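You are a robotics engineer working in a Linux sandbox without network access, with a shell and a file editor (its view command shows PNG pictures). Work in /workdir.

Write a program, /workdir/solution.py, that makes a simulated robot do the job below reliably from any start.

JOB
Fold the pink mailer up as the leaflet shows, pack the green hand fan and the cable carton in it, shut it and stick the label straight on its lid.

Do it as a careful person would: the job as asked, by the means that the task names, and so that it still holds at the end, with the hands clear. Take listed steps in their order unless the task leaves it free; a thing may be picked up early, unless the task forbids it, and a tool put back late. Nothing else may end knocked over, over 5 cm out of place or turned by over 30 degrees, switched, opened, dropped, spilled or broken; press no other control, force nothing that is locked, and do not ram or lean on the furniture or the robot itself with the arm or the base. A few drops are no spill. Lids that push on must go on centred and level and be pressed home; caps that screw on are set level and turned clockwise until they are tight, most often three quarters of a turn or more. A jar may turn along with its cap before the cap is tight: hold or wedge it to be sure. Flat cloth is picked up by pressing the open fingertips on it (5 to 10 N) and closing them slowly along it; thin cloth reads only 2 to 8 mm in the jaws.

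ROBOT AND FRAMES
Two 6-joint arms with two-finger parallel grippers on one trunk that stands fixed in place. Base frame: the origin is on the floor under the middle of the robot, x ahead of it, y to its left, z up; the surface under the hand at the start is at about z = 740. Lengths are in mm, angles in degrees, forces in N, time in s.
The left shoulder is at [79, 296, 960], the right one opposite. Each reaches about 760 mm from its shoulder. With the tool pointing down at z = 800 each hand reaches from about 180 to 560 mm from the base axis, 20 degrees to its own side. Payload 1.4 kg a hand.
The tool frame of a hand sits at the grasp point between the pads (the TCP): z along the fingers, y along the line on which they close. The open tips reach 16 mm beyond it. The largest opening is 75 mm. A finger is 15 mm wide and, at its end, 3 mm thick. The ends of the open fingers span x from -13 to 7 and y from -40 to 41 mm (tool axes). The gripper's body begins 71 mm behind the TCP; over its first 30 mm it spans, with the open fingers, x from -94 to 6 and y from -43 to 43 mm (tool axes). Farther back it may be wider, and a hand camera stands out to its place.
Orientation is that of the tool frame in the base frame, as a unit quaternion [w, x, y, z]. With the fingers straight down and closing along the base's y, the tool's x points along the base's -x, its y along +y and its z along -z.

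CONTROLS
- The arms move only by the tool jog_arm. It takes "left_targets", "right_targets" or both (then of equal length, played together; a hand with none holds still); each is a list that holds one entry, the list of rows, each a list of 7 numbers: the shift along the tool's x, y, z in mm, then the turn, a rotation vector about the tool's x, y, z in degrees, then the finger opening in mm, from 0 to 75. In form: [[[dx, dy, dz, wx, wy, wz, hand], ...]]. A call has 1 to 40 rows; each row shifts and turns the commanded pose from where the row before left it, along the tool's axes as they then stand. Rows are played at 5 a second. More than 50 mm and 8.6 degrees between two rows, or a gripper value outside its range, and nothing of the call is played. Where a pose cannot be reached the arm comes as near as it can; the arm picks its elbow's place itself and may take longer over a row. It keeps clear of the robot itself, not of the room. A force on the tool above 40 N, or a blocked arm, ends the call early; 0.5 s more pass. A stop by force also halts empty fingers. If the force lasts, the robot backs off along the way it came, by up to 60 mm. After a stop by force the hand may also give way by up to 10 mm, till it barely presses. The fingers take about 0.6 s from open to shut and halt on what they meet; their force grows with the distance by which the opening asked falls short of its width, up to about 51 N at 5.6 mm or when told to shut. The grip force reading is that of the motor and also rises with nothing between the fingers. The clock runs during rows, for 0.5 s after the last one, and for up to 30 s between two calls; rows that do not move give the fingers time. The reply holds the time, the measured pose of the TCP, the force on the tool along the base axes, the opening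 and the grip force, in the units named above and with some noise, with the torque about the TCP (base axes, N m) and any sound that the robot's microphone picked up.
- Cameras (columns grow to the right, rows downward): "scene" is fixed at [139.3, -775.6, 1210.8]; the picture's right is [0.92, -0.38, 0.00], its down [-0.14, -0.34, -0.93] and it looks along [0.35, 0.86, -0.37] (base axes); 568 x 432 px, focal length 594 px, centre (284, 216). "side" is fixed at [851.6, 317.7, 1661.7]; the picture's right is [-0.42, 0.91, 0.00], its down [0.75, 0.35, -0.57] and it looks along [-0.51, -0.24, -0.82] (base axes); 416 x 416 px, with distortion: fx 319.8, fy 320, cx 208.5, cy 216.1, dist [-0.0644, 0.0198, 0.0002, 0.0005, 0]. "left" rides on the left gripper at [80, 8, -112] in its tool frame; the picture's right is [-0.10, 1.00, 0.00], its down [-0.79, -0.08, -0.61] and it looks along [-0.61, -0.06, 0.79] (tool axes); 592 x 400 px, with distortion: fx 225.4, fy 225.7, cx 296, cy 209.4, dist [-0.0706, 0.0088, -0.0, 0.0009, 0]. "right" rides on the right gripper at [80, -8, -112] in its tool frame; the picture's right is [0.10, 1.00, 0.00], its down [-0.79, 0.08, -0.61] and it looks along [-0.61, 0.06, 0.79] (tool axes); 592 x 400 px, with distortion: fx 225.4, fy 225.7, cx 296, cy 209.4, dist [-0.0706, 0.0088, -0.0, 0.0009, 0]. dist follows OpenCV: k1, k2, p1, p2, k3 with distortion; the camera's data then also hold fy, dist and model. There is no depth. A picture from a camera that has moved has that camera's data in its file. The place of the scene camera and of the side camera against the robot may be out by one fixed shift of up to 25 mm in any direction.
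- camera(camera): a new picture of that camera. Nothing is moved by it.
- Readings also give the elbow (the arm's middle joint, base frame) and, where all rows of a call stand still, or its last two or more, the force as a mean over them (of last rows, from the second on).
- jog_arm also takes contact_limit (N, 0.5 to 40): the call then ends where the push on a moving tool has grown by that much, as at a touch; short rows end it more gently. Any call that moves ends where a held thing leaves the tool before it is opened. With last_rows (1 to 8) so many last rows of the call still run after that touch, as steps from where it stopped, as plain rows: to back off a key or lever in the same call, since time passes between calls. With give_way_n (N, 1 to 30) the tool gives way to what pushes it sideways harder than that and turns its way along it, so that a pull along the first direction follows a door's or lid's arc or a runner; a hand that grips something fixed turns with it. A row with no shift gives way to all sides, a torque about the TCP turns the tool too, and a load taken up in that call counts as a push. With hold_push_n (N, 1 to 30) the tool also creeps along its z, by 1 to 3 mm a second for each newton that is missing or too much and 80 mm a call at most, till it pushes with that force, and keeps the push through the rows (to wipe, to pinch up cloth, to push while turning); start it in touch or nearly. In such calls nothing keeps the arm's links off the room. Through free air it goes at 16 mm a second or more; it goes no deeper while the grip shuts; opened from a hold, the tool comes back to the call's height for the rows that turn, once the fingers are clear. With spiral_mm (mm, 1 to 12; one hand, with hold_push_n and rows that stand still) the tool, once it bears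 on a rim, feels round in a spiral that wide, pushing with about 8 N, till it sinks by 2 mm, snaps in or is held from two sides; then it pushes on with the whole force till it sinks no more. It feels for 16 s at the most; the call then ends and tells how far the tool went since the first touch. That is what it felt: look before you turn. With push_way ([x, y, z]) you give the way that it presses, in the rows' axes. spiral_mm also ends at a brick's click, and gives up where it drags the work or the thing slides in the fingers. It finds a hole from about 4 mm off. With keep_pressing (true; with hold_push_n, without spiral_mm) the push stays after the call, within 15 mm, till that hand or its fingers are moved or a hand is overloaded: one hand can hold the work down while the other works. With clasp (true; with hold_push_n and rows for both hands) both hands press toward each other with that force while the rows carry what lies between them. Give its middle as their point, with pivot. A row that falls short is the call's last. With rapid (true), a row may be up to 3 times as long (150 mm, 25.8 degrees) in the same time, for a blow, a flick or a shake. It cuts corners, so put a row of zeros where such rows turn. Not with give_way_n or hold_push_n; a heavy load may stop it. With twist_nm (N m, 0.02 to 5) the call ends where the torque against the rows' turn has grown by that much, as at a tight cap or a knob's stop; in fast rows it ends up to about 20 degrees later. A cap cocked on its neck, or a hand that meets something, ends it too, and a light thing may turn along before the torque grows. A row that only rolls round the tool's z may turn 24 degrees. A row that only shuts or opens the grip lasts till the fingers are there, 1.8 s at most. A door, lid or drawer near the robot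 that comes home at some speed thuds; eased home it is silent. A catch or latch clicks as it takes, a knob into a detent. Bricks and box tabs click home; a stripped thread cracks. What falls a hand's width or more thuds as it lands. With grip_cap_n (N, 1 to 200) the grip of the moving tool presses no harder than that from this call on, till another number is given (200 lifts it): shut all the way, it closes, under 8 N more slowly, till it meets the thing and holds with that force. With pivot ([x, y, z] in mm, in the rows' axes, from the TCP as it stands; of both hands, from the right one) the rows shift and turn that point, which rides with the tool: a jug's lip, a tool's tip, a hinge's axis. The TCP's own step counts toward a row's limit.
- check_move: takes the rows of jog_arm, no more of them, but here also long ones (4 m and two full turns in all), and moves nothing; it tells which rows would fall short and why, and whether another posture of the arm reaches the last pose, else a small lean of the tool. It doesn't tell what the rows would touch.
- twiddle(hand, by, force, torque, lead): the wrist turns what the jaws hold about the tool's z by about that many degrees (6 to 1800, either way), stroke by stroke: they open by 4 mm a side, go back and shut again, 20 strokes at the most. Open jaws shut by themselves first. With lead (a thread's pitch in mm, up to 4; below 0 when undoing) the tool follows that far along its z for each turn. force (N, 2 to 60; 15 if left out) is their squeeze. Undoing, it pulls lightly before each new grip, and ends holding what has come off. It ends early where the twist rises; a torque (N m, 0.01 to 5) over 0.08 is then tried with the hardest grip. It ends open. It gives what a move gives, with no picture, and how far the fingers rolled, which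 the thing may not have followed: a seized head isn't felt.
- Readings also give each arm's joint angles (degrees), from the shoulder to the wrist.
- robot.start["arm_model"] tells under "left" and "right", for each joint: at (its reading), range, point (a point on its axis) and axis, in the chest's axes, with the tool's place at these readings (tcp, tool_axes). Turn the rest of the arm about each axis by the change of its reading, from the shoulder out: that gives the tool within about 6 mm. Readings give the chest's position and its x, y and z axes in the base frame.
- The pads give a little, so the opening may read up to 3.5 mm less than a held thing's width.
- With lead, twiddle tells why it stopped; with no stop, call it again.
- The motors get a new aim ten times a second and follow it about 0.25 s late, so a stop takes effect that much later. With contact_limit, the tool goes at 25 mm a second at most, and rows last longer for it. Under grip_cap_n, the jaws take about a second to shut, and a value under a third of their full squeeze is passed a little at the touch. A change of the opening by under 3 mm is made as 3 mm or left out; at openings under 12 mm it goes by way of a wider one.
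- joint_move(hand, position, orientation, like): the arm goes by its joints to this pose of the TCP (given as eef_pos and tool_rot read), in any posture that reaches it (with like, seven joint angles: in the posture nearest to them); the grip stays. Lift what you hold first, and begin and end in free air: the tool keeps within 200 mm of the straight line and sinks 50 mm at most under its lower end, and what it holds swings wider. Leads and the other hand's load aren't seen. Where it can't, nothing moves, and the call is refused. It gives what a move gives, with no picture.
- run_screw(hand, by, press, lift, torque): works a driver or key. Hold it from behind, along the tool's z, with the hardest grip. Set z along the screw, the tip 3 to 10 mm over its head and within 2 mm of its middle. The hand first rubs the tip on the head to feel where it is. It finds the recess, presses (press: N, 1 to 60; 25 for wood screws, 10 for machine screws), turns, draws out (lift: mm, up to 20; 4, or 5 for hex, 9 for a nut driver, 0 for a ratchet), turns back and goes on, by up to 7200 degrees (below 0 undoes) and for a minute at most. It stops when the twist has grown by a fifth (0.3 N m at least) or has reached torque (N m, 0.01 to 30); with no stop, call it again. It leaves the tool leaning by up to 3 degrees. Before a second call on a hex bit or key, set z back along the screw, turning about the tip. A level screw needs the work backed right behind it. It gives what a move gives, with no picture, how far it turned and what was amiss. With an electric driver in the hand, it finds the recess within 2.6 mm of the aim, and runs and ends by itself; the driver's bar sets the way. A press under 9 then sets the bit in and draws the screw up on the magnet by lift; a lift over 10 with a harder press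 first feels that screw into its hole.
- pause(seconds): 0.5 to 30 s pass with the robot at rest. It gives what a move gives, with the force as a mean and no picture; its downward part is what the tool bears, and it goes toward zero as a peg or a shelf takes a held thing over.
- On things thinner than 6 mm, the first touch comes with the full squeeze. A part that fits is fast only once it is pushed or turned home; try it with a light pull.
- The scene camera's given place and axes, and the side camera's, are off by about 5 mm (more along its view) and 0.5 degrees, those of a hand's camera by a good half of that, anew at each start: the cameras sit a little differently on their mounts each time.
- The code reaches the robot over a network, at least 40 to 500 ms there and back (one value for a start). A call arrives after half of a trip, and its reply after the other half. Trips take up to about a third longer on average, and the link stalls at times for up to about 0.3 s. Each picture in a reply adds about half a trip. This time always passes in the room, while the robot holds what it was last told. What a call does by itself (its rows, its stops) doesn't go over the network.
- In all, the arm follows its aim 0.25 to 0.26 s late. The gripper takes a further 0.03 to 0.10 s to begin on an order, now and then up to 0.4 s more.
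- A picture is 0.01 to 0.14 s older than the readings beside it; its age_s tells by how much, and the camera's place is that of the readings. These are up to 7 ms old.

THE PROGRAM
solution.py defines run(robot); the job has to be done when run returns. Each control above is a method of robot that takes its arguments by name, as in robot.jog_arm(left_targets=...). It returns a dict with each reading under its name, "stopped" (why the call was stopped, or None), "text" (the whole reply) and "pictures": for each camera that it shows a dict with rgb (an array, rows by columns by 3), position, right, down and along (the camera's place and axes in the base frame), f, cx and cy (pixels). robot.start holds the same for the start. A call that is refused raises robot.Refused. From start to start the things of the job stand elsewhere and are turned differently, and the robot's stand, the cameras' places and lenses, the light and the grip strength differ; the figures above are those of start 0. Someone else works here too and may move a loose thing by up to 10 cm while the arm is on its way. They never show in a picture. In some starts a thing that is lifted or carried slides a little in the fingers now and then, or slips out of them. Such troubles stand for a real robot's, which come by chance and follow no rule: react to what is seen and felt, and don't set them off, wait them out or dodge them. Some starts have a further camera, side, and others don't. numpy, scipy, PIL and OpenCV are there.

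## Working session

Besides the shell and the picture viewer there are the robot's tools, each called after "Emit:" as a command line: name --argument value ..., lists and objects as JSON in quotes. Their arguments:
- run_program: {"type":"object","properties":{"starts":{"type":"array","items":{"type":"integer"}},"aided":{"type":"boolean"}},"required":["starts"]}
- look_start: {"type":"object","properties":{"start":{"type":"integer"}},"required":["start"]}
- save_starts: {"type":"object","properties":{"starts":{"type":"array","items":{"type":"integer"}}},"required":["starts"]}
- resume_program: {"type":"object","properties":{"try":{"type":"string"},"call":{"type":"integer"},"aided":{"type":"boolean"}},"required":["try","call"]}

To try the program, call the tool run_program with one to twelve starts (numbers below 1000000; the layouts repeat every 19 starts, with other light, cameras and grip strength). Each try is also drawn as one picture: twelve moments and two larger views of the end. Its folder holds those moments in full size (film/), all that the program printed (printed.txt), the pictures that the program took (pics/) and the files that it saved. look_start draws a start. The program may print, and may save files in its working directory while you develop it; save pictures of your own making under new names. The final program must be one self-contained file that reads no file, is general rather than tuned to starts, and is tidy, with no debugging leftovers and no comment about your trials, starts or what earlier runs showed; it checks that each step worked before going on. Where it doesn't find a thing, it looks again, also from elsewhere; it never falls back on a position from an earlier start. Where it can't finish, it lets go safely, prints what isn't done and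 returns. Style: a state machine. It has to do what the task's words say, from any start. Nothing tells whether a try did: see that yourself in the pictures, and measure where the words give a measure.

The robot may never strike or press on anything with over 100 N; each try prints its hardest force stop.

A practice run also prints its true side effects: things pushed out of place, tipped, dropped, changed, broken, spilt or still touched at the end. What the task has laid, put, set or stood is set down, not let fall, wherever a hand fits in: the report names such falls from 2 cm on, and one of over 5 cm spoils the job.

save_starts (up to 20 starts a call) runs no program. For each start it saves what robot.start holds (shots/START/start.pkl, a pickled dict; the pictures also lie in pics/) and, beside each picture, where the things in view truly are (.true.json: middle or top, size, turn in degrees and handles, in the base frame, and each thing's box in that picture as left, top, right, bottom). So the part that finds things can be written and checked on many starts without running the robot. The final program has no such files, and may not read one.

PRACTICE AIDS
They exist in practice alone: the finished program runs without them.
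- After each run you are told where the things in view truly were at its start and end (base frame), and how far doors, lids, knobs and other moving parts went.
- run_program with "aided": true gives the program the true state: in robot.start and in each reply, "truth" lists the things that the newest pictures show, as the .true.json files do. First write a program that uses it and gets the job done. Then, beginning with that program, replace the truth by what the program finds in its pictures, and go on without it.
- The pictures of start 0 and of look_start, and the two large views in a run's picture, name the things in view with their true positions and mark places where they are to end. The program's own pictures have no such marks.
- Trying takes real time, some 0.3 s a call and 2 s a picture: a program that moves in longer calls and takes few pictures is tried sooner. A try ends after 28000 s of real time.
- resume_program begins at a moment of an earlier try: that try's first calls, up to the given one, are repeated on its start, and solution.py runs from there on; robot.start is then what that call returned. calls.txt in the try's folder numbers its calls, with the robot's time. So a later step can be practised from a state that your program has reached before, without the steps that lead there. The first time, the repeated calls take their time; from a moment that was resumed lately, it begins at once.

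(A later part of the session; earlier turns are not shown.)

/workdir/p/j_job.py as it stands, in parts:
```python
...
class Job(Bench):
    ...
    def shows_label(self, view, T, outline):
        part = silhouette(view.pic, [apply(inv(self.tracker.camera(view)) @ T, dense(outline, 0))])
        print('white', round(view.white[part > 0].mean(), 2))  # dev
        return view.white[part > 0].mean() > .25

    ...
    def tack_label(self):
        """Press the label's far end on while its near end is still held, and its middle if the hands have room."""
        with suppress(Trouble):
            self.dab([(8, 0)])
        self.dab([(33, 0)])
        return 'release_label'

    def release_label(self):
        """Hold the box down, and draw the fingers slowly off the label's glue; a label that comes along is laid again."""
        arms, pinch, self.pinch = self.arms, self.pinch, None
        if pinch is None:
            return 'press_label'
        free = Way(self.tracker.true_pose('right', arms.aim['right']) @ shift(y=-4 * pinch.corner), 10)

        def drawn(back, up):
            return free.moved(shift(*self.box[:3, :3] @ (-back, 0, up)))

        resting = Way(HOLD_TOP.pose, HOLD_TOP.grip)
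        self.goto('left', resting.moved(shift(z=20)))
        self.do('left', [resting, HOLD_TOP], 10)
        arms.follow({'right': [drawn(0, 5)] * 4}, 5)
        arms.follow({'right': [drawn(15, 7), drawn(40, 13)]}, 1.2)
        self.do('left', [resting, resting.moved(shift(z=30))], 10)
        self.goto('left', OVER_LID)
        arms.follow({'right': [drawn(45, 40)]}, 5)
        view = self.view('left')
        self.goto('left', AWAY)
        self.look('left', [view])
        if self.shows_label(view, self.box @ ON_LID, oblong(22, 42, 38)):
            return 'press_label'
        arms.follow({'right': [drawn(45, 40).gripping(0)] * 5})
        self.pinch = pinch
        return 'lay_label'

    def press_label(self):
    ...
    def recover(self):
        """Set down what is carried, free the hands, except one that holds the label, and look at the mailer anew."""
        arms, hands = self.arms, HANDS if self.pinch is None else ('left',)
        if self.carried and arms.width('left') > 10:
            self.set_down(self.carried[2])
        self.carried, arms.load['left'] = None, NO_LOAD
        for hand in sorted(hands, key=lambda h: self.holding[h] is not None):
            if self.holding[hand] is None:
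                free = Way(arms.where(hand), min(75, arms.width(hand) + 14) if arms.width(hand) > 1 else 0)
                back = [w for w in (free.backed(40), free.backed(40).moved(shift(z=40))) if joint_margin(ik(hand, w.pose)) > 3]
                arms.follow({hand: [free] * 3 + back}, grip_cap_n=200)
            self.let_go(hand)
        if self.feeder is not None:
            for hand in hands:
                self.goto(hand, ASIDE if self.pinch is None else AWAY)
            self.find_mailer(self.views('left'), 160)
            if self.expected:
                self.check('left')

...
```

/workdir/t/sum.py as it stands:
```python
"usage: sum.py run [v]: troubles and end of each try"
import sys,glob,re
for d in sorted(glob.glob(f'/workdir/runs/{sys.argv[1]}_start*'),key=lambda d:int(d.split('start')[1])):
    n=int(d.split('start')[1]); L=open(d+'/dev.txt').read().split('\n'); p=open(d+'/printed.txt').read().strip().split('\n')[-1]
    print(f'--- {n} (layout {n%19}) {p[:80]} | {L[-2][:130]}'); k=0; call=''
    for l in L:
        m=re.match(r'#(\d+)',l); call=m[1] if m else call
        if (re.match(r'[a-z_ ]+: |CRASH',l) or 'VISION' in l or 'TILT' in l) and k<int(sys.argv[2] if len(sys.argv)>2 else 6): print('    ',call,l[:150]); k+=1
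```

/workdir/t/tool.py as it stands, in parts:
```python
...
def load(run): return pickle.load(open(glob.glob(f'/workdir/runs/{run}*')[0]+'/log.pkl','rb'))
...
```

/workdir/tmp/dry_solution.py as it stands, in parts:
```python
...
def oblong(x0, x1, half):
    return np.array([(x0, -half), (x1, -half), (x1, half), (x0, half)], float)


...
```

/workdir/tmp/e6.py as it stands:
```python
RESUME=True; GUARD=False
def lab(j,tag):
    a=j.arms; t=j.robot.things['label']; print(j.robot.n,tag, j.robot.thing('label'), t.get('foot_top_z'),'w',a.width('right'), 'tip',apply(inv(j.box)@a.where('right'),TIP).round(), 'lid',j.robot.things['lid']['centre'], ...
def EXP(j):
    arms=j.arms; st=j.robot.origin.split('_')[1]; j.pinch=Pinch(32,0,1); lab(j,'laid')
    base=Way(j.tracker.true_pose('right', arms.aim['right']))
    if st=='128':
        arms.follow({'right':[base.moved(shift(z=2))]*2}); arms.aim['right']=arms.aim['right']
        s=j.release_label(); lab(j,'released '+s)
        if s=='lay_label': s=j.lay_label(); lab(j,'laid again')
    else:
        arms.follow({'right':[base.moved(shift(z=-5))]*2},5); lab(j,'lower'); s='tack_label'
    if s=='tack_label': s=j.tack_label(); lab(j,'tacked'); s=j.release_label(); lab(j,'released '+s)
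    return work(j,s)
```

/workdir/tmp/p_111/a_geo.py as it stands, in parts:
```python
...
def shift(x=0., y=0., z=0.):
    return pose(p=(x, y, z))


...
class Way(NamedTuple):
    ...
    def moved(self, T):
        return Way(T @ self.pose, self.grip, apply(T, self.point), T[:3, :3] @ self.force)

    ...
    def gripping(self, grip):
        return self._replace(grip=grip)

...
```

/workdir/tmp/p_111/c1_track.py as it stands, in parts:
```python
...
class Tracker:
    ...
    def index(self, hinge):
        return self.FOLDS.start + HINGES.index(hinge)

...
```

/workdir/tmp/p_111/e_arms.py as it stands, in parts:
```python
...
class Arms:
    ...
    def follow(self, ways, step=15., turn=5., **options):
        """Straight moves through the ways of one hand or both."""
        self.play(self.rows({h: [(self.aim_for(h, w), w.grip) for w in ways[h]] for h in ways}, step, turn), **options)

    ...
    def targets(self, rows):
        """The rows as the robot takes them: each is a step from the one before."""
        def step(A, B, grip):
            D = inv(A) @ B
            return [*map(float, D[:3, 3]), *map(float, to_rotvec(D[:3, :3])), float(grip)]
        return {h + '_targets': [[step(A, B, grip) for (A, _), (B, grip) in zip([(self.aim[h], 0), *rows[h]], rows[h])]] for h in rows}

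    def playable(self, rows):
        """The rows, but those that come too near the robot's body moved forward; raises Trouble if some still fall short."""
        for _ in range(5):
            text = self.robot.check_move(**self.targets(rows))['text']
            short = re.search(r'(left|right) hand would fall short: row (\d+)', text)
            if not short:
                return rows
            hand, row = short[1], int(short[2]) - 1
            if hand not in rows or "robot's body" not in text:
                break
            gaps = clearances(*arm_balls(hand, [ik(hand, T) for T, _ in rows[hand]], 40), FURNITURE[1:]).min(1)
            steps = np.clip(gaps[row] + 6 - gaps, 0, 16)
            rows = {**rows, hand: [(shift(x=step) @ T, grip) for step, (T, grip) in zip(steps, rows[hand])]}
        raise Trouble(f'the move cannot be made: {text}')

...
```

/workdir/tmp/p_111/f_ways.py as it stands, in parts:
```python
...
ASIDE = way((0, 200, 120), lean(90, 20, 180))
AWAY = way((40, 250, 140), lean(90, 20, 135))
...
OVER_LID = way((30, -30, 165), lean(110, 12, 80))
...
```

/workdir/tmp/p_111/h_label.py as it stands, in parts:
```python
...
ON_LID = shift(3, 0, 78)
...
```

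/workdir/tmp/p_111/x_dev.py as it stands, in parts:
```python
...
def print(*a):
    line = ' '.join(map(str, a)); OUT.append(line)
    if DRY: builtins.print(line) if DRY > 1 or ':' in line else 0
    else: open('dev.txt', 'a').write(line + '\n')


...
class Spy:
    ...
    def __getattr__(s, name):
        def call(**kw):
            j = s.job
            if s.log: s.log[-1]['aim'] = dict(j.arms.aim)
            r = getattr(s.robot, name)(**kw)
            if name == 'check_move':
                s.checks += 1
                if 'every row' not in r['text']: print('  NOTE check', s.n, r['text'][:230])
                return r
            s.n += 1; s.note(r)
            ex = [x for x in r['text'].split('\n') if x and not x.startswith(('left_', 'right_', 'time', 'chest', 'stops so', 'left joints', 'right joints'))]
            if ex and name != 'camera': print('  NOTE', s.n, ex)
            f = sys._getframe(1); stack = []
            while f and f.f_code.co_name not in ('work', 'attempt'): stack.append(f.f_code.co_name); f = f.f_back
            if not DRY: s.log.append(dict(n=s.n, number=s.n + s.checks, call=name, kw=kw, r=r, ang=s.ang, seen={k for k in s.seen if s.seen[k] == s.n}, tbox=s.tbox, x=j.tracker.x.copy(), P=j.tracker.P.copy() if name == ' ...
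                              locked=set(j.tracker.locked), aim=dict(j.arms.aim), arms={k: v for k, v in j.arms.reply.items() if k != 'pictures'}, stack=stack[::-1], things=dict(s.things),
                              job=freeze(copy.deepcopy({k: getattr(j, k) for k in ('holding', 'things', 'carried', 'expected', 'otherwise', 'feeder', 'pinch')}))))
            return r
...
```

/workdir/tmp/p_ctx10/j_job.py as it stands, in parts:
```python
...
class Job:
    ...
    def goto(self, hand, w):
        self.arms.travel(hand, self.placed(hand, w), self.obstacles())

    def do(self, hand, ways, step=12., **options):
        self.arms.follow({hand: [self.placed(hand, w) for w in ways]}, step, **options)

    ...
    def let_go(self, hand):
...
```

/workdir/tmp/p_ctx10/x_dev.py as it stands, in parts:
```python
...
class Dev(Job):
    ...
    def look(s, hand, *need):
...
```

```bash
cd /workdir; python3 t/sum.py 111
```

```text
--- 133 (layout 0) done press_label t=878 0 troubles | fan?[ 0. -1. 24.] yaw-180 tilt4 carton?[ 2. 53. 40.] yaw-180 tilt4 label[ 6.  1. 76.] yaw-90 tilt2
--- 134 (layout 1) done press_label t=908 0 troubles | fan?[-4. -3. 24.] yaw-180 tilt0 carton?[ 3. 46. 44.] yaw-180 tilt0 label[ 7.  0. 77.] yaw-91 tilt1
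--- 136 (layout 3) done press_label t=998 0 troubles | fan?[-3. -2. 24.] yaw179 tilt4 carton?[-2. 52. 40.] yaw0 tilt4 label[25.  1. 76.] yaw-72 tilt2
--- 137 (layout 4) done press_label t=903 0 troubles | fan?[ 1. -7. 24.] yaw-180 tilt0 carton?[-5. 46. 44.] yaw178 tilt0 label[ 6. -1. 77.] yaw-92 tilt1
--- 139 (layout 6) done press_label t=1096 8 troubles | fan?[ 1. -4. 24.] yaw179 tilt0 carton?[-5. 47. 44.] yaw0 tilt0 label[ 7.  1. 77.] yaw-91 tilt1
     49 lift_wing: the mailer has moved
     286 roll_left_side: the tabs of the left side wall have not clicked
     318   VISION Ltop 62 is 94
     418   VISION lid 105 is 90
     439 release_label: the move cannot be made: right hand would fall short: row 6 (row 6: the arm would meet the other arm; short by 5.0 mm and 0.0 degrees; 
     449 recover: the move cannot be made: right hand would fall short: row 6, 7, 8, 9 (row 6: the arm would meet the other arm; short by 14.0 mm and 0.0 degre
--- 142 (layout 9) done press_label t=1076 2 troubles | fan?[-2.  3. 24.] yaw-179 tilt4 carton?[ 1. 51. 40.] yaw-180 tilt4 label[10. -1. 80.] yaw-91 tilt1
     24 clear_table: the fingers have missed the carton
     48 clear_table: the carton has moved
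     143   VISION Lwin 13 is 23
     156   VISION Lwin 10 is 22
--- 144 (layout 11) done press_label t=1054 1 troubles | fan?[-2.  2. 24.] yaw-179 tilt4 carton?[-1. 50. 40.] yaw-3 tilt4 label[ 3.  4. 76.] yaw-71 tilt2
     190 roll_right_side: the tabs of the right side wall have not clicked
     222   VISION Rbe 81 is 90
     222   VISION Rtop 54 is 92
--- 147 (layout 14) done press_label t=1047 0 troubles | fan?[-0.  1. 24.] yaw-180 tilt4 carton?[-5. 52. 40.] yaw1 tilt4 label[ 5.  3. 76.] yaw-90 tilt2
--- 148 (layout 15) done press_label t=995 0 troubles | fan?[-2. -1. 24.] yaw179 tilt4 carton?[-7. 53. 40.] yaw1 tilt4 label[ 6.  0. 76.] yaw-91 tilt2
--- 149 (layout 16) done press_label t=909 0 troubles | fan?[-3. -0. 24.] yaw178 tilt4 carton?[ 0. 50. 40.] yaw-179 tilt4 label[ 8. -1. 76.] yaw-92 tilt2
--- 150 (layout 17) done press_label t=906 0 troubles | fan?[-2. -1. 24.] yaw-180 tilt4 carton?[-4. 50. 40.] yaw0 tilt4 label[ 4.  1. 76.] yaw-91 tilt2
     359   VISION lid 99 is 91
--- 151 (layout 18) done press_label t=830 2 troubles | fan?[-6.  4. 24.] yaw178 tilt4 carton?[-3. 53. 40.] yaw179 tilt4 label[ 4.  1. 76.] yaw-92 tilt2
     351 release_label: the move cannot be made: left hand would fall short: row 1, 2, 3, 4, 5, 6, 7, 8 (row 1: the arm would meet the other arm; short by 34.0
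     363 recover: the move cannot be made: right hand would fall short: row 4, 5, 6, 8, 9 (row 4: the arm would meet the other arm; short by 8.0 mm and 0.0 deg
```

```bash
cd /workdir; rm -rf tmp/p_111; cp -r p tmp/p_111; for n in 139 151; do echo == $n; sed -n '/== shut_lid/,$p' runs/111_start$n/dev.txt | cut -c1-330; done; echo; sed -n '/== roll_left_side/,/== pack/p' runs/111_start139/dev.txt | cut -c1-250;  sed -n '/== roll_right_side/,/== flatten/p' runs/111_start144/dev.txt | cut -c1-250; sed -n '/== clear_table/,/== lift_wing/p' runs/111_start142/dev.txt | cut -c1-250; sed -n '/== lift_wing/,/== raise_front/p' runs/111_start139/dev.txt | cut -c1-250
```

```text
== 139
#401 == shut_lid t=889 tuck=40/39 Lwin=92/92 Rwin=94/93 box[379.   2.  -1.] err[ 3.3  1.9 -0.1]
#418 check lid=105/90 tuck=89/89 box[379.   3.  -1.] err[2.2 1.4 0. ]
  VISION lid 105 is 90
#418 == peel_label t=921 box[379.   3.  -1.] err[2.2 1.4 0. ]
grip (32, -12, 1) [381.2   4.4] -1
label 62 [-2.5 -5.3  0.2] [-0.  -0.7 -0.5]
#428 == lay_label t=949 box[379.   3.  -1.] err[ 1.7  3.5 -0.2]
white 0.68
label held 59 [ -5.2  -9.4 -10. ] [ 1.7 28.3  0.9]
#435 == tack_label t=970 box[379.   3.  -1.] err[ 1.4  2.3 -0. ]
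#439 == release_label t=982 box[379.   3.  -1.] err[ 1.4  2.3 -0. ]?
  NOTE check 445 right hand would fall short: row 6 (row 6: the arm would meet the other arm; short by 5.0 mm and 0.0 degrees; no clear posture reaches the last pose from here; it does with the tool turned by [-3.0, -15.0, 1.0] degrees about the b
release_label: the move cannot be made: right hand would fall short: row 6 (row 6: the arm would meet the other arm; short by 5.0 mm and 0.0 degrees; no clear posture reaches the last pose from here; it does with the tool turned by [-3.0, -15.0, 1.0] degrees about the base axes)
  at 445 ['state', 'release_label', 'goto', 'travel', 'play'] w 0.0 10.1
#449 trouble box[379.   3.  -1.] err[ 1.4  2.3 -0. ]
  NOTE check 450 right hand would fall short: row 6, 7, 8, 9 (row 6: the arm would meet the other arm; short by 14.0 mm and 0.0 degrees; no clear posture reaches the last pose from here; it does with the tool turned by [3.0, -11.0, 10.0] degrees a
recover: the move cannot be made: right hand would fall short: row 6, 7, 8, 9 (row 6: the arm would meet the other arm; short by 14.0 mm and 0.0 degrees; no clear posture reaches the last pose from here; it does with the tool turned by [3.0, -11.0, 10.0] degrees about the base axes)
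#450 == release_label t=1005 box[379.   3.  -1.] err[ 1.4  2.3 -0. ]
#450 == press_label t=1005 box[379.   3.  -1.] err[ 1.4  2.3 -0. ]
press_label: no free way for the right arm
  at 450 ['recover', 'recover', 'follow', 'play'] w 0.0 10.1
#454 trouble box[379.   3.  -1.] err[ 1.4  2.3 -0. ]
  NOTE check 455 right hand would fall short: row 5, 6, 7, 8, 9 (row 5: the arm would meet the other arm; short by 7.0 mm and 0.0 degrees; no clear posture reaches the last pose from here; it does with the tool turned by [3.0, -11.0, 10.0] degrees
recover: the move cannot be made: right hand would fall short: row 5, 6, 7, 8, 9 (row 5: the arm would meet the other arm; short by 7.0 mm and 0.0 degrees; no clear posture reaches the last pose from here; it does with the tool turned by [3.0, -11.0, 10.0] degrees about the base axes)
#455 == press_label t=1023 box[379.   3.  -1.] err[ 1.4  2.3 -0. ]
press_label: no free way for the right arm
  at 455 ['recover', 'recover', 'follow', 'play'] w 0.0 10.1
#459 trouble box[379.   3.  -1.] err[ 1.4  2.3 -0. ]
  NOTE check 460 right hand would fall short: row 5, 6, 7, 8, 9 (row 5: the arm would meet the other arm; short by 8.0 mm and 0.0 degrees; no clear posture reaches the last pose from here; it does with the tool turned by [3.0, -11.0, 10.0] degrees
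recover: the move cannot be made: right hand would fall short: row 5, 6, 7, 8, 9 (row 5: the arm would meet the other arm; short by 8.0 mm and 0.0 degrees; no clear posture reaches the last pose from here; it does with the tool turned by [3.0, -11.0, 10.0] degrees about the base axes)
#460 == press_label t=1039 box[379.   3.  -1.] err[ 1.4  2.3 -0. ]
label on lid 64 [ 3.9  2.2 -0.8] [ 0.1 -1.2 -0.2]
#471 end box[379.   3.  -1.] err[ 1.2  1.4 -0.8]
fan?[ 1. -4. 24.] yaw179 tilt0 carton?[-5. 47. 44.] yaw0 tilt0 label[ 7.  1. 77.] yaw-91 tilt1
== 151
#313 == shut_lid t=676 tuck=40/39 Lwin=90/90 Rwin=94/92 box[378. 126.  -1.] err[-0.3  0.4  0.5]
#330 check lid=87/91 tuck=88/88 box[378. 126.   0.] err[-1.3  0.1  0.1]
#330 == peel_label t=706 box[378. 126.   0.] err[-1.3  0.1  0.1]
grip (32, 0, 1) [376.7 126.1] 0
label 64 [-1.2 -1.   2. ] [-0.  -0.9  1.6]
#340 == lay_label t=733 box[378. 126.   0.] err[-2.4  2.1 -0.2]
white 0.75
label held 59 [-3.8 -2.1 -6.7] [ 2.2 32.5  0.5]
#347 == tack_label t=751 box[378. 126.   0.] err[-2.4  0.3 -0.2]
#351 == release_label t=761 box[378. 126.   0.] err[-2.4  0.3 -0.2]?
  NOTE check 359 left hand would fall short: row 1, 2, 3, 4, 5, 6, 7, 8 (row 1: the arm would meet the other arm; short by 34.0 mm and 6.0 degrees; another posture of the arm reaches the last pose)
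release_label: the move cannot be made: left hand would fall short: row 1, 2, 3, 4, 5, 6, 7, 8 (row 1: the arm would meet the other arm; short by 34.0 mm and 6.0 degrees; another posture of the arm reaches the last pose)
  at 359 ['state', 'release_label', 'view'] w 0.0 10.1
#363 trouble box[378. 126.   0.] err[-2.4  0.3 -0.2]?
  NOTE check 364 right hand would fall short: row 4, 5, 6, 8, 9 (row 4: the arm would meet the other arm; short by 8.0 mm and 0.0 degrees; no clear posture reaches the last pose from here; it does with the tool turned by [16.0, 0.0, 26.0] degrees 
recover: the move cannot be made: right hand would fall short: row 4, 5, 6, 8, 9 (row 4: the arm would meet the other arm; short by 8.0 mm and 0.0 degrees; no clear posture reaches the last pose from here; it does with the tool turned by [16.0, 0.0, 26.0] degrees about the base axes)
#364 == release_label t=785 box[378. 126.   0.] err[-2.4  0.3 -0.2]?
#364 == press_label t=785 box[378. 126.   0.] err[-2.4  0.3 -0.2]?
label on lid 64 [ 1.5  2.5 -1.4] [ 0.1 -2.1 -0.7]
#374 end box[378. 126.   0.] err[-1.7 -1.1 -0.7]?
fan?[-6.  4. 24.] yaw178 tilt4 carton?[-3. 53. 40.] yaw179 tilt4 label[ 4.  1. 76.] yaw-92 tilt2

#276 == roll_left_side t=545 Lfe=78/80 Lbe=79/79 Lwin=-4/-3? box[373.   7.   0.] err[ 3.3  1.9 -0.1]
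  weak 286 sc124/124 si112/176 le147/154
#286 check Ltop=14/13 Linn=1/2 box[374.   4.   0.] err[ 1.1  4.2 -0.4]
roll_left_side: the tabs of the left side wall have not clicked
  at 302 ['state', 'roll_left_side', 'roll_side', 'do', 'follow', 'play'] w 29.7 9.0
#306 trouble Lfe=80/90 Lbe=80/90 Lout=0/90 Ltop=13/94 Linn=2/86 box[375.   3.  -1.] err[1.  2.8 0.8]
  find 650 642 [ 0.1  1.  -0.2]
#318 check Lout=88/90 Ltop=62/94 Linn=86/86 box[375.   4.  -1.] err[0.7 3.2 0.5]
  VISION Ltop 62 is 94
#318 recovered Lfe=90/90 Lbe=90/90 Lwin=-3/-3 Lout=88/90 Ltop=62/94 Linn=86/86 box[375.   4.  -1.] err[0.7 3.2 0.5]
#318 == roll_left_side t=640 Lfe=90/90 Lbe=90/90 Lwin=-3/-3 Lout=88/90 Ltop=62/94 Linn=86/86 box[375.   4.  -1.] err[0.7 3.2 0.5]
#336 == pack t=708 box[375.   3.  -1.] err[2.6 1.9 0.1]
#180 == roll_right_side t=390 front=86/86 back=85/86 Lfe=-9/-8 Lbe=-16/-16 Lwin=24/23 Rfe=78/78? Rbe=80/80 box[363.  11.   0.] err[10.4  0.7 -0.1]
#190 check Rtop=17/14 Rinn=3/7 box[363.  11.   0.] err[8.7 0.3 0. ]
roll_right_side: the tabs of the right side wall have not clicked
  at 206 ['state', 'roll_right_side', 'roll_side', 'do', 'follow', 'play'] w 0.0 29.7
#210 trouble front=85/88? back=85/86? Lfe=-6/-8 Lbe=-16/-16 Lwin=24/23? Rfe=78/90 Rbe=80/90 Rout=0/90 Rtop=16/92 Rinn=4/87 box[364.  11.   0.] err[ 8.   2.1 -0.1]
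  find 681 723 [0.2 0.9 0.1]
  weak 222 sc295/302 si121/181 ri234/253 le253/292
#222 check Rout=88/90 Rtop=54/92 Rinn=88/87 box[364.  11.   0.] err[8.  0.  0.2]
  VISION Rbe 81 is 90
  VISION Rtop 54 is 92
#222 recovered front=85/88? back=86/86? Lfe=-6/-8 Lbe=-18/-16 Lwin=24/23 Rfe=89/90 Rbe=81/90 Rout=88/90 Rtop=54/92 Rinn=88/87 box[364.  11.   0.] err[8.  0.  0.2]
#222 == roll_right_side t=487 front=85/88? back=86/86? Lfe=-6/-8 Lbe=-18/-16 Lwin=24/23 Rfe=89/90 Rbe=81/90 Rout=88/90 Rtop=54/92 Rinn=88/87 box[364.  11.   0.] err[8.  0.  0.2]
#240 == flatten_wing t=553 Lfe=-8/-8 Lbe=-16/-16 Lwin=24/23? box[365.  11.   0.] err[7.  1.3 0.8]
#24 == clear_table t=37 box[251. -68.   0.] err[ 2.1  0.4 -0.4]
park fan [250. 440.] 60 40.5032
sight fan 0.95 [ 6.5 -0. ]
held fan 0.36 [1.5 0. ] 0
  put fan[ -8. 501.  21.] yaw-31 tilt4 [243.0, 433.0, 761.0]
sight fan 0.89 [-2.  1.]
park carton [510. 420.] -90 41.5144
sight carton 0.92 [ 2. -0.]
clear_table: the fingers have missed the carton
  at 36 ['state', 'clear_table', 'park', 'pick', 'follow', 'play'] w 0.0 74.9
#40 trouble box[251. -68.   0.] err[ 2.1  0.4 -0.4]
  find 956 959 [ 0.2 -0.1 -0. ]
#48 recovered box[251. -68.   0.] err[ 1.6  0.2 -0.4]
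#48 == clear_table t=89 box[251. -68.   0.] err[ 1.6  0.2 -0.4]
park carton [510. 420.] -90 41.5144
sight carton 0.0 [248.  24.]
match carton [340. 328.  24.] 1.46
clear_table: the carton has moved
  at 54 ['state', 'clear_table', 'park', 'pick', 'sight', 'locate', 'views', 'view'] w 65.8 0.0
#58 trouble box[251. -68.   0.] err[ 1.6  0.2 -0.4]
  find 952 953 [-0.1  0.   0. ]
#66 recovered box[251. -68.   0.] err[ 1.6  0.3 -0.4]
#66 == clear_table t=112 box[251. -68.   0.] err[ 1.6  0.3 -0.4]
park carton [510. 420.] -90 41.5144
sight carton 0.93 [1. 0.]
held carton 0.5 [ 0.5 -1. ] 0
  put carton[255. 487.   9.] yaw91 tilt0 [506.0, 419.0, 749.0]
sight carton 0.88 [ 3.5 -1. ]
#75 == lift_wing t=138 box[251. -68.   0.] err[ 1.6  0.3 -0.4]
#49 == lift_wing t=89 box[412. -47.   8.] err[18.7 22.6 -2.5]
ease [[15, 15], [15, 15], [15, 15], [15, 15], [15, 15]]
  weak 51 le103/181
  find 1016 1015 [-1.  -1.2  0. ]
lift_wing: the mailer has moved
  at 55 ['state', 'lift_wing', 'bring', 'drag', 'look', 'views', 'view'] w 0.0 75.0
#59 trouble box[412. -47.   8.] err[ 2.9  4.6 -0.1]
  find 1193 1192 [ 0.  -0.3  0. ]
#67 recovered box[412. -47.   8.] err[ 2.4  3.9 -0.1]
#67 == lift_wing t=106 box[412. -47.   8.] err[ 2.4  3.9 -0.1]
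ease [[15, 15], [15, 15], [15, 15], [7, 15], [15, 15]]
  find 1000 1001 [-0.1  0.6  0. ]
#93 check Lwin=14/15 box[317.   7.   0.] err[ 2.9  3.5 -0.2]
#103 check Lwin=21/22 box[317.   7.   0.] err[ 2.9  3.6 -0.2]
#103 == raise_front_wall t=161 Lwin=21/22 box[317.   7.   0.] err[ 2.9  3.6 -0.2]
```

```bash
cd /workdir; cat p/d_plan.py; cat t/dry.py | head -90
```

```text
# ---------------------------------------------------------------- clearance and free paths

class Block(NamedTuple):
    """A box-shaped obstacle: the pose of its middle and half its size."""
    pose: np.ndarray
    half: np.ndarray


def block(T, low, high):
    low, high = np.array(low, float), np.array(high, float)
    return Block(T @ shift(*(low + high) / 2), (high - low) / 2)


FURNITURE = [block(EYE, (-500, -1500, 0), (1500, 1500, TABLE)),
             block(EYE, (-200, -450, 790), (150, 450, 850)),
             block(EYE, (20, 260, 850), (100, 340, 990)),
             block(EYE, (20, -340, 850), (100, -260, 990)),
             block(EYE, (-100, -35, 850), (0, 35, 1800))]

# Balls (x, y, z, radius) that fill one finger, the tool, and the links by their joint's number.
FINGER_BALLS = np.array([(3, 1, 12, 4), (-5, 1, 11, 4), (2, 1, 3, 5), (-11, 1, 3, 5), (1, 1, -8, 6),
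                         (-20, 1, -8, 6), (0, 3, -20, 8), (-15, 3, -20, 8), (-31, 3, -21, 8),
                         (-2, 6, -35, 10), (-25, 6, -35, 10), (-47, 6, -36, 10), (-6, 11, -52, 14),
                         (-31, 11, -52, 14), (-56, 11, -53, 14), (-81, 11, -58, 14)], float)
TOOL_BALLS = np.array([(x, y, -70, 15) for x in (-82, -57, -31, -6) for y in (-33, -11, 11, 33)]
                      + [(-44, 0, z, 31) for z in (-105, -130, -155, -180)]
                      + [(x, 0, -121, 8) for x in (0, 15, 30, 45, 60)]
                      + [(87, y, -121, 18) for y in (-9, 9)], float)
LINK_BALLS = {2: np.array([(-60, 0, z, 38) for z in (40, 85, 130, 175, 215)], float),
              3: np.array([(-50, 0, 74, 34), (-80, 0, 74, 34), (0, -14, 0, 36), (0, 14, 0, 36),
                           (-42, 0, 42, 27)], float)}
NO_LOAD = np.zeros((0, 4))


def arm_balls(hand, Q, grip, load=NO_LOAD):
    """Centres (posture, ball, 3) and radii of the balls that fill an arm and what it holds."""
    joints = chain(hand, np.atleast_2d(Q))
    finger = FINGER_BALLS + [0, grip / 2, 0, 0]
    tool = np.vstack([finger, finger * [1, -1, 1, 1], TOOL_BALLS, load]) + [*WRIST_TO_TCP, 0]
    parts = {5: tool, **LINK_BALLS}
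    centres = [joints[j][0][:, None] + balls[:, :3] @ joints[j][2].transpose(0, 2, 1)
               for j, balls in parts.items()]
    return np.concatenate(centres, 1), np.concatenate([balls[:, 3] for balls in parts.values()])


def mailer_blocks(base, angles):
    blocks = []
    for name, T in panel_poses(base, angles).items():
        outline = PANELS[name].outline
        parts = [outline[[0, 2, -1]], outline[3:7]] if name.endswith('wing') else [outline]
        blocks += [block(T, (*part.min(0), 0), (*part.max(0), CARD)) for part in parts]
    return blocks


def clearances(centres, radii, blocks, other=None):
    """Distance (posture, obstacle) from the balls to each block and, last, to the other arm's balls."""
    gaps = []
    for b in blocks:
        d = np.abs((centres - b.pose[:3, 3]) @ b.pose[:3, :3]) - b.half
        gaps.append((norm(np.maximum(d, 0)) + np.minimum(d.max(-1), 0) - radii).min(-1))
    if other is not None:
        theirs = other[0][0]
        square = (centres ** 2).sum(-1)[..., None] + (theirs ** 2).sum(-1) - 2 * centres @ theirs.T
        gaps.append((np.sqrt(np.abs(square)) - radii[:, None] - other[1]).min((1, 2)))
    return np.stack(gaps, -1)


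def find_path(hand, start, goal, gaps, margin=18.):
    """Postures that lead from start to goal; gaps(postures) gives their clearances."""
    def marks(Q):
        p, _, R = chain(hand, np.atleast_2d(Q))[-1]
        return np.hstack([p + R @ (WRIST_TO_TCP + v) for v in (TIP, (87, 0, -121), (-44, 0, -190))]) / 3 ** .5

    ends = np.array([start, goal])
    end_marks, end_gaps = marks(ends), gaps(ends)

    def free(Q):
        away = norm(marks(Q)[:, None] - end_marks)
        needed = np.minimum(margin, (end_gaps - 2 + .2 * away[..., None]).min(1))
        return (gaps(Q) > needed).all(1)

    def passable(a, b):
        steps = int(max(norm(marks(a) - marks(b))[0] / 9, np.abs(a - b).max() / 3)) + 2
        return free(np.linspace(a, b, steps)).all()

    if passable(start, goal):
        return [start, goal]
    random = np.random.default_rng(0)
    nodes = []
    for end in ends:
        T = fk(hand, end)
        nodes += [ik(hand, shift(z=up) @ T @ shift(z=-back)) for up in (0, 40, 90, 160) for back in (0, 40, 90)][1:]
        nodes += [ik(hand, shift(-x, y * SIDE[hand], up) @ T) for x in (15, 60, 120) for y in (0, 70, 150, 240) for up in (15, 80)]
    for spread in (30, 60, 100):
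        for _ in range(110):
            T = fk(hand, start + np.clip(random.uniform(-.3, 1.3), 0, 1) * (goal - start))
            step = random.normal((-.2, .4 * SIDE[hand], .8), .8) * spread
            nodes.append(ik(hand, shift(*step) @ T @ pose(from_rotvec(random.normal(0, spread / 8, 3)))))
    nodes = np.array(nodes)
    nodes = nodes[joint_margin(nodes) > 3]
    nodes = np.vstack([ends, nodes[free(nodes)]])
    M = marks(nodes)
    cost = 30 + norm(M[:, None] - M)
    cost += cost ** 2 / 600
    known = set()
    for _ in range(1500):
        before = dijkstra(cost, indices=1, return_predecessors=True)[1]
        if before[0] < 0:
            break
        route = [0]
        while route[-1] != 1:
            route.append(before[route[-1]])
        for i, j in zip(route, route[1:]):
            if (i, j) not in known and not passable(nodes[i], nodes[j]):
                cost[i, j] = cost[j, i] = np.inf
                cost[[i, j]] += 25
                break
            known.add((i, j))
        else:
            path = [0]
            while path[-1] != 1:
                later = route[route.index(path[-1]) + 1:]
                path.append(next(j for j in later[::-1] if j == later[0] or passable(nodes[path[-1]], nodes[j])))
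            return list(nodes[path])
    raise Trouble(f'no free way for the {hand} arm')

"usage: dry.py layouts [verbose]; kinematic run of the whole job with true places"
import sys,pickle,os,builtins
sys.path.insert(0,'/workdir/t'); import data as T, numpy as np, time
g={'__name__':'sol'}; exec(compile(open(os.environ.get('SOL','/workdir/solution.py')).read(),'solution.py','exec'),g); g['DRY']=2 if len(sys.argv)>2 else 1; g['RESUME']=False; g['STOP']=os.environ.get('STOP'); g['TRIES']=1; worst={}
class Fake:
    Refused=KeyboardInterrupt
    def __init__(s,n): s.start=T.start(n); s.start.pop('truth',0); s.t=0; s.last={}; s.w={}
    def __getattr__(s,k):
        def call(**kw):
            if k=='check_move': return dict(text='every row is in reach')
            j=s.job; r=dict(s.start,stopped=None,text='time: 0',truth=[]); s.t+=.5+.2*max([len(v[0]) for a,v in kw.items() if a.endswith('targets')],default=0); r['time_s']=s.t
            for h in T.HANDS:
                A=j.arms.aim[h]
                for x in kw.get(h+'_targets',[[]])[0]: A=A@T.pose(T.from_rotvec(x[3:6]),x[:3])
                A=s.last.get(h,A); gr=kw[h+'_targets'][0][-1][6] if h+'_targets' in kw else j.arms.grip[h]; r[h+'_eef_pos']=A[:3,3]; r[h+'_tool_rot']=np.roll(T.Rotation.from_matrix(A[:3,:3]).as_quat(),1); r[h+'_width']=max(gr,s.w.get(h,8.5))
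            j.arms.clicks+=2
            return r
        return call
D=g['Dev']; J=g['Job']; init=D.__init__
def init2(s,r): fake.job=s; init(s,r)
D.__init__=init2
follow=g['Arms'].follow; travel=g['Arms'].travel; true={}
def follow2(s,ways,*a,**k):
    f=sys._getframe(1)
    while f.f_code.co_name in('do','follow2'): f=f.f_back
    name=f.f_code.co_name; j=fake.job; w=worst.setdefault(name,dict(lim=(99,),hand=(99,),plate=(99,),goods=(99,),feeder=(99,),q1=(99,),lean=(99,)))
    for i in range(min(map(len,ways.values()))):
        for h in ways: true[h]=(ways[h][i].pose,ways[h][i].grip)
        B={h:T.arm_balls(h,T.ik(h,true.get(h,(s.where(h),))[0]),true.get(h,(0,s.grip[h]))[1]) for h in T.HANDS}
        w['hand']=min(w['hand'],(T.clearances(*B['left'],[],B['right']).min(),))
        for h in ways:
            q=T.ik(h,s.aim_for(h,ways[h][i])); w['lim']=min(w['lim'],(T.joint_margin(q),h[0],str(q.round())))
            w['q1']=min(w['q1'],(74-q[1],h[0])); C=s.tracker.command(h,ways[h][i].pose); w['lean']=min(w['lean'],(-T.norm(T.to_rotvec((T.inv(C)@g['within_reach'](h,C))[:3,:3])),h[0]))
            w['plate']=min(w['plate'],(T.clearances(*T.arm_balls(h,q,ways[h][i].grip),T.FURNITURE[1:]).min(),h[0]))
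            gaps=T.clearances(*B[h],j.surroundings()[5:])[0]
            if name not in('peel_label',): w['feeder']=min(w['feeder'],(gaps[:2].min(),h[0]))
            if name not in('pick','pull','put') and len(gaps)>2: w['goods']=min(w['goods'],(gaps[2:].min(),h[0]))
    for h in ways: fake.last[h]=s.tracker.command(h,ways[h][-1].pose)
    follow(s,ways,*a,**k)
def travel2(s,h,w,*a,**k):
    fake.last.pop(h,0); true.pop(h,0); t=time.time()
    try: travel(s,h,w,*a,**k)
    except g['Trouble']:
        pickle.dump((h,T.ik(h,s.where(h)),T.ik(h,w.pose),max(w.grip,s.grip[h]),s.load[h],[tuple(b) for b in a[0]],s.balls(T.OTHER[h])),open(f'/workdir/tmp/fail{N}.pkl','wb')); raise
    if time.time()-t>8: print('slow plan %.0f s'%(time.time()-t),sys._getframe(2).f_code.co_name)
g['Arms'].follow=follow2; g['Arms'].travel=travel2
D.look=D.find_mailer=D.sight=D.recover=lambda s,*a,**k:None; D.views=lambda s,*a:[]
def check(s,h):
    for k,v in s.expected.items(): s.tracker.expect(k,v)
D.lag=lambda s,h:0
D.check=check
pick=J.pick
def pick2(s,name,grasp): fake.w['left']=g['GOODS'][name].width; pick(s,name,grasp); fake.w["left"]=8.5
J.pick=pick2
D.locate=lambda s,n,*a:T.shift(x=-125)@s.things[n]
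g['fit_label']=lambda p,c,guess,*a:(guess,60); g['fit_goods']=lambda t,v,n,guess:(guess,1)
D.in_box=lambda s,n:s.goto('left',g['OVER_BOX']) or True
class V:
    def __init__(s,n): s.name=n; s.pic=fake.start['pictures'][n]; s.white=np.ones(s.pic['rgb'].shape[:2])
D.view=lambda s,n:V(n)
def survey(s):
    t=s.tracker; rng=np.random.default_rng(N+RAND); tr=T.truth(N); b=tr['pink mailer']; t.place([*b['centre'][:2],T.wrap(b['yaw']+90)],3); at=lambda k,a,z=0:T.on_table(*tr[k]['centre'][:2],tr[k]['yaw']+a,z)
    views=[g['View'](k,p,fake.start) for k,p in fake.start['pictures'].items()]
    for w in [g['LOOKOUTS'][0],*g['CLOSE_LOOKS'],g['LOOKOUTS'][1]]:
        for h in sorted(T.HANDS,key=lambda h:-T.SIDE[h]*s.arms.reading(h)[1,3]): s.arms.travel(h,g['sided'](h,w),s.surroundings())
    s.things={'fan':at('green hand fan',90),'carton':at('cable carton',0)}; s.feeder=at('label',90,75); s.plan_work(views)
    if RAND:
        for h in T.HANDS: t.x[t.ERRORS[h]]+=rng.normal(0,1,21)*np.sqrt(np.diag(t.P))[t.ERRORS[h]]
    s.rng=rng; return 'clear_table'
J.survey=survey; RAND=int(os.environ.get('RAND',0)); drag=J.drag
def drag2(s,goal):
    drag(s,goal)
    if RAND: s.tracker.x[s.tracker.BOX]+=s.rng.uniform(-1,1,3)*[8,8,3]
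J.drag=drag2
for N in eval('[%s]'%sys.argv[1]):
    fake=Fake(N); worst.clear(); true.clear(); g['OUT'].clear(); print('---',N); j=g['run'](fake)
    print(' ',*[l for l in g['OUT'] if l.startswith(('park','edge','grip'))])
    for t,w in worst.items():
        bad=[f"{k} {v[0]:.0f} {' '.join(v[1:])}" for k,v in w.items() if v[0]<dict(lim=1,hand=5,plate=8,goods=6,feeder=8,q1=0,lean=-.5)[k]]
        if bad: print('  ',t,'; '.join(bad))
```

```bash
cd /workdir; cat > t/clicks.py <<'E'
import sys,glob,pickle,numpy as np
for d in sorted(glob.glob(f'/workdir/runs/{sys.argv[1]}_start*')):
    if len(sys.argv)>2 and d.split('start')[1] not in sys.argv[2].split(','): continue
    L=pickle.load(open(d+'/log.pkl','rb')); out=[]; last=None
    for e in L:
        st=e['stack']
        if 'roll_side' in st:
            h='right' if 'roll_right_side' in st else 'left'; t=e['r']['text']; c=t.count('click'); fn=st[st.index('roll_side')+1]
            if fn in('squeeze_side','seat_tabs') or c:
                if h!=last: out.append('\n   '+h[0].upper()+':'); last=h
                out.append(f"{fn[:2]}{e['r'][h+'_width']:.1f}" + (f"/{e['r'][h+'_ft_force'][2]:.0f}N/{e['ang'][h+' top']:.0f}" if fn=='seat_tabs' else '') + '*'*c + '!'*bool(e['r']['stopped']))
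    print(d.split('/')[-1],*out)
E
python3 t/clicks.py 111; grep -n "AT_FOOT\|ON_TOP\|OFF_WALL\|FLAP_" p/f_ways.py
```

```text
111_start133 
   R: sq8.5 se12.8/1N/67 se12.8/23N/70 se12.8/28N/70 se12.8/29N/70 se12.8/28N/84** se12.6/30N/90 
   L: sq8.7 se12.6/-0N/78 se12.6/14N/89** se12.6/18N/90
111_start134 
   R: sq8.6 se12.9/3N/65 se12.5/22N/70 se13.5/25N/70 se12.5/26N/80** se12.5/27N/90 
   L: sq8.6 se12.5/1N/69 se12.5/18N/90** se12.5/21N/91
111_start136 
   R: sq8.8 se12.6/4N/69 se12.6/25N/70 se12.6/27N/84** se12.6/28N/90 
   L: sq8.8 se12.6/2N/78 se12.6/16N/91** se12.6/20N/91
111_start137 
   R: sq8.5 se12.7/3N/67 se12.6/23N/70 se12.7/27N/70 se12.5/28N/70 se12.5/27N/81** se12.5/28N/91 
   L: sq8.6 se13.7/2N/69 se12.6/21N/90** se12.7/25N/91
111_start139 
   R: sq8.4 se12.6/5N/67 se12.3/23N/70 se12.3/25N/78 se12.3/27N/90** se12.6/27N/91 
   L: sq8.7 se12.6/2N/80 se12.6/20N/90 se12.6/25N/91 se12.6/28N/92 se12.6/27N/93 se12.6/28N/94 se12.6/30N/94 se12.6/30N/94 se12.6/29N/94 sq8.7 se12.6/1N/93 se12.6/21N/93 se12.6/26N/94 se12.6/27N/94 se12.9/28N/94 se12.6/30N/94 se12.9/31N/94 se12.6/30N/94 se12.6/30N/94
111_start142 
   R: sq8.6 se13.0/3N/70 se13.5/17N/88** se12.5/23N/91 
   L: sq8.6 se12.7/2N/80 se12.5/21N/91** se12.7/27N/91
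111_start144 
   R: sq8.4 se12.9/3N/69 se13.8/24N/70 se12.6/27N/80 se13.5/27N/90 se12.6/31N/91 se12.9/31N/91 se12.6/32N/91 se12.6/33N/92 se12.6/31N/92 sq8.7 se12.6/1N/91 se12.9/25N/92 se12.9/28N/92 se12.9/28N/93 se12.9/31N/93 se12.9/33N/94 se12.9/34N/94 se12.9/33N/94 se12.9/33N/94 
   L: sq8.4 se12.6/5N/69 se12.3/20N/90** se12.6/23N/91
111_start147 
   R: sq8.6 se12.8/3N/67 se12.6/22N/70 se12.8/27N/70 se13.4/27N/83** se12.6/27N/91 
   L: sq8.6 se12.6/-2N/79 se12.6/19N/91** se12.6/23N/91
111_start148 
   R: sq8.5 se12.7/4N/68 se12.6/25N/70 se12.6/28N/70 se13.6/27N/81** se12.6/30N/90 
   L: sq8.6 se12.6/0N/79 se12.7/20N/91** se12.6/23N/92
111_start149 
   R: sq8.6 se12.5/2N/69 se12.5/22N/84** se12.7/26N/90 
   L: sq8.6 se12.5/2N/69 se12.3/17N/88** se12.5/22N/90
111_start150 
   R: sq8.4 se12.9/3N/67 se12.6/21N/70 se12.6/24N/80** se12.6/27N/91 
   L: sq8.7 se12.6/5N/69 se12.6/18N/88** se12.9/23N/90
111_start151 
   R: sq8.4 se12.8/3N/69 se13.6/21N/80** se12.5/24N/91 
   L: sq8.7 se12.5/0N/82** se12.8/22N/91
55:FLAP_EDGE = Edge('inner', 'left top', (0, 267), 8, 80, 17.5, 0)
135:AT_FOOT = astride(105, 18, 115).moved(shift(x=10))
136:ON_TOP = way(apply(AT_FOOT.pose, PALM) - [0, 0, 5], AT_FOOT.pose[:3, :3], 13, PALM)
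137:OFF_WALL = [astride(95, 16, 125).moved(shift(x=8))] * 2 + [astride(95, 98, 125)]
140:FLAP_UP = [astride(Y, z, 0, *tilts) for Y, z, *tilts in (
143:FLAP_OVER = [astride(76, 114, Y, 16) for Y in (95, 115, 135, 148)] + [
145:FLAP_IN = [astride(Y, z, outer, down=down) for Y, z, outer, down in (
147:FLAP_BACK = [astride(*key) for key in ((112, 104, 178, 33), (82, 101, 148, 30), (58, 92, 128, 18))] + FLAP_OVER[-1:]
187:OUTER_WAYS = [FLAP_EDGE.way(0, 0, 10), *FLAP_UP[:5], on_ear('back', 86, -27).moved(shift(0, 25, 15)),
```

```bash
cd /workdir; python3 - <<'E'
def sub(f,a,b):
    s=open(f).read(); assert s.count(a)==1,(f,a,s.count(a)); open(f,'w').write(s.replace(a,b))
j='p/j_job.py'; e='p/e_arms.py'
sub(j,"""        self.do('left', [resting, resting.moved(shift(z=30))], 10)
        self.goto('left', OVER_LID)
        arms.follow({'right': [drawn(45, 40)]}, 5)
        view = self.view('left')
        self.goto('left', AWAY)
        self.look('left', [view])
        if self.shows_label(view, self.box @ ON_LID, oblong(22, 42, 38)):
            return 'press_label'
        arms.follow({'right': [drawn(45, 40).gripping(0)] * 5})
        self.pinch = pinch
        return 'lay_label'
""","""        self.do('left', [resting, resting.moved(shift(z=30)), resting.moved(shift(z=45)).gripping(70)], 10)
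        stuck = self.shows_label(self.view('left'), self.box @ ON_LID, oblong(25, 43, 38))
        self.goto('left', AWAY)
        arms.follow({'right': [drawn(45, 40)] + [drawn(45, 40).gripping(0)] * 4}, 5)
        self.pinch = None if stuck else pinch
        return 'press_label' if stuck else 'lay_label'
""")
sub(j,"""                arms.follow({hand: [free] * 3 + back}, grip_cap_n=200)
            self.let_go(hand)
        if self.feeder is not None:
            for hand in hands:
                self.goto(hand, ASIDE if self.pinch is None else AWAY)
""","""                with suppress(Trouble):
                    arms.follow({hand: [free] * 3 + back}, grip_cap_n=200)
            self.let_go(hand)
        if self.feeder is not None:
            for hand in hands * 2:
                with suppress(Trouble):
                    self.goto(hand, ASIDE if self.pinch is None else AWAY)
""")
sub(e,"""            text = self.robot.check_move(**self.targets(rows))['text']
""","""            text = self.robot.check_move(**self.targets(rows))['text']
            self.clicks += text.count('click')
""")
x='p/x_dev.py'
sub(x,"if 'every row' not in r['text']:","if 'every row' not in r['text'] or 'click' in r['text']:")
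E
sed -i "s/if st=='128':/if st=='128' or 0:/" tmp/e6.py; sh b.sh tmp/e6.py
```

```text
(no output)
```

Emit:
resume_program --try "105_start128" --call 558 --aided true

```text
start 128: the program ran to its end; ended at 931 s after 73 calls; force stops 0; side effects: none; picture: runs/112_start128/film.png
truly, at the start (base frame, mm): pink mailer middle [351.0, 18.0, 741.0], turned -56.0 degrees; green hand fan middle [257.0, 363.0, 761.0], turned 169.0 degrees; pink mailer inside top [355.0, 20.0, 743.0], turned -56.0 degrees; cable carton middle [427.0, 356.0, 749.0], turned 126.0 degrees; label middle [546.0, -324.0, 815.0], turned -67.0 degrees; pink mailer left back ear middle [357.0, 187.0, 741.0], turned to 0.0 degrees (shut 90.0, open 0.0); pink mailer left lid wing middle [443.0, 235.0, 741.0], turned to 0.0 degrees (shut 90.0, open 0.0); pink mailer left inner wall middle [223.0, 212.0, 741.0], turned to 0.0 degrees (shut 90.0, open 0.0); pink mailer left wall top middle [245.0, 178.0, 742.0], turned to -0.0 degrees (shut 90.0, open 0.0); pink mailer front wall middle [269.0, -36.0, 742.0], turned to -0.0 degrees (shut 90.0, open 0.0); pink mailer left outer wall middle [268.0, 144.0, 742.0], turned to 0.0 degrees (shut 90.0, open 0.0); pink mailer right front ear middle [346.0, -151.0, 742.0], turned to -0.0 degrees (shut 90.0, open 0.0); pink mailer left front ear middle [194.0, 79.0, 742.0], turned to -0.0 degrees (shut 90.0, open 0.0); pink mailer right outer wall middle [435.0, -108.0, 741.0], turned to 0.0 degrees (shut 90.0, open 0.0); pink mailer back wall middle [434.0, 73.0, 741.0], turned to 0.0 degrees (shut 90.0, open 0.0); pink mailer lid middle [515.0, 127.0, 741.0], turned to -0.0 degrees (shut 90.0, open 0.0)
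truly, at the end (base frame, mm): label middle [380.0, 33.0, 816.0], turned -95.0 degrees; pink mailer left wall top middle [379.0, 145.0, 816.0], turned to 91.3 degrees (shut 90.0, open 0.0); pink mailer right wall top middle [369.0, -75.0, 817.0], turned to 89.8 degrees (shut 90.0, open 0.0); pink mailer left outer wall middle [379.0, 148.0, 779.0], turned to 89.6 degrees (shut 90.0, open 0.0); pink mailer right outer wall middle [369.0, -79.0, 779.0], turned to 89.6 degrees (shut 90.0, open 0.0); pink mailer left inner wall middle [379.0, 141.0, 779.0], turned to 88.1 degrees (shut 90.0, open 0.0); pink mailer right inner wall middle [370.0, -72.0, 780.0], turned to 89.6 degrees (shut 90.0, open 0.0); pink mailer right lid wing middle [371.0, -66.0, 786.0], turned to 91.9 degrees (shut 90.0, open 0.0); pink mailer lid middle [374.0, 35.0, 814.0], turned to 91.2 degrees (shut 90.0, open 0.0); pink mailer back wall middle [435.0, 32.0, 779.0], turned to 91.0 degrees (shut 90.0, open 0.0); pink mailer tuck flap middle [315.0, 37.0, 778.0], turned to 88.5 degrees (shut 90.0, open 0.0); pink mailer front wall middle [312.0, 37.0, 779.0], turned to 89.3 degrees (shut 90.0, open 0.0); label feeder middle [576.0, -311.0, 777.0], turned -67.0 degrees; mailer leaflet middle [804.0, -82.0, 873.0], turned -85.0 degrees
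truly, parts that move: pink mailer left back ear turns from 90 (shut) to 0 (open) degrees: 0 at the start, 0 to 0 on the way, 0 at the end; pink mailer left lid wing turns from 90 (shut) to 0 (open) degrees: 0 at the start, 0 to 92.7 on the way, 92.7 at the end; pink mailer left inner wall turns from 90 (shut) to 0 (open) degrees: 0 at the start, 0 to 88.1 on the way, 88.1 at the end; pink mailer left wall top turns from 90 (shut) to 0 (open) degrees: -0 at the start, -0 to 91.5 on the way, 91.3 at the end; pink mailer front wall turns from 90 (shut) to 0 (open) degrees: -0 at the start, -0 to 89.4 on the way, 89.3 at the end; pink mailer left outer wall turns from 90 (shut) to 0 (open) degrees: 0 at the start, 0 to 89.6 on the way, 89.6 at the end; pink mailer right front ear turns from 90 (shut) to 0 (open) degrees: -0 at the start, -0 to -0 on the way, -0 at the end; pink mailer left front ear turns from 90 (shut) to 0 (open) degrees: -0 at the start, -0 to -0 on the way, -0 at the end
done press_label t=931 0 troubles
```

```bash
cd /workdir; for d in runs/112_*; do echo == $d; cut -c1-220 $d/dev.txt; ls $d/pics; done
```

```text
== runs/112_start128
from /workdir/tmp/snaps/105_128_350.pkl 0.32
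350 laid label[ 4.  1. 87.] yaw-91 tilt4 [817.0, 838.0] w 0.0 tip [-25.  34.  89.] lid [374.0, 34.0, 814.0] [0.2, -0.3, 0.0]
#351 == release_label t=811 box[374.  34.  -2.] err[ 0.4  1.8 -0.1]
white 0.0
359 released lay_label label[-39.   1. 105.] yaw-89 tilt33 [816.0, 873.0] w 0.0 tip [-69.  30. 125.] lid [374.0, 34.0, 814.0] [-0.2, 0.3, -0.2]
#359 == lay_label t=835 box[374.  34.  -2.] err[ 0.4  1.8 -0.1]?
  weak 364 le91/136
white 0.74
label held 59 [-5.9  1.1 -9.9] [ 2.7 26.8  5.5]
366 laid again label[ 6. -2. 85.] yaw-93 tilt2 [814.0, 835.0] w 0.0 tip [-23.  31.  86.] lid [374.0, 34.0, 814.0] [-1.1, -1.5, 2.4]
#366 == tack_label t=851 box[374.  34.  -2.] err[ 0.4  1.8 -0.2]?
370 tacked label[ 6. -2. 84.] yaw-93 tilt2 [814.0, 835.0] w 0.0 tip [-23.  31.  85.] lid [374.0, 34.0, 814.0] [-1.5, -0.9, 1.5]
#370 == release_label t=862 box[374.  34.  -2.] err[ 0.4  1.8 -0.2]?
white 1.0
378 released press_label label[ 6. -1. 77.] yaw-93 tilt2 [814.0, 820.0] w 0.0 tip [-67.  28. 116.] lid [375.0, 34.0, 814.0] [0.6, -0.7, -0.4]
#378 == press_label t=887 box[374.  34.  -2.] err[ 0.4  1.8 -0.2]?
label on lid 64 [ 3.9 -0.7 -2. ] [ 0.1 -1.9 -2.1]
#389 end box[374.  34.  -2.] err[-0.4  1.6 -0.4]?
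fan?[-1.  1. 24.] yaw-180 tilt4 carton?[-1. 48. 40.] yaw-2 tilt4 label[ 6. -1. 76.] yaw-93 tilt2
624_left.json
624_left.png
637_left.json
637_left.png
661_left.json
661_left.png
670_left.json
670_left.png
684_left.json
684_left.png
```

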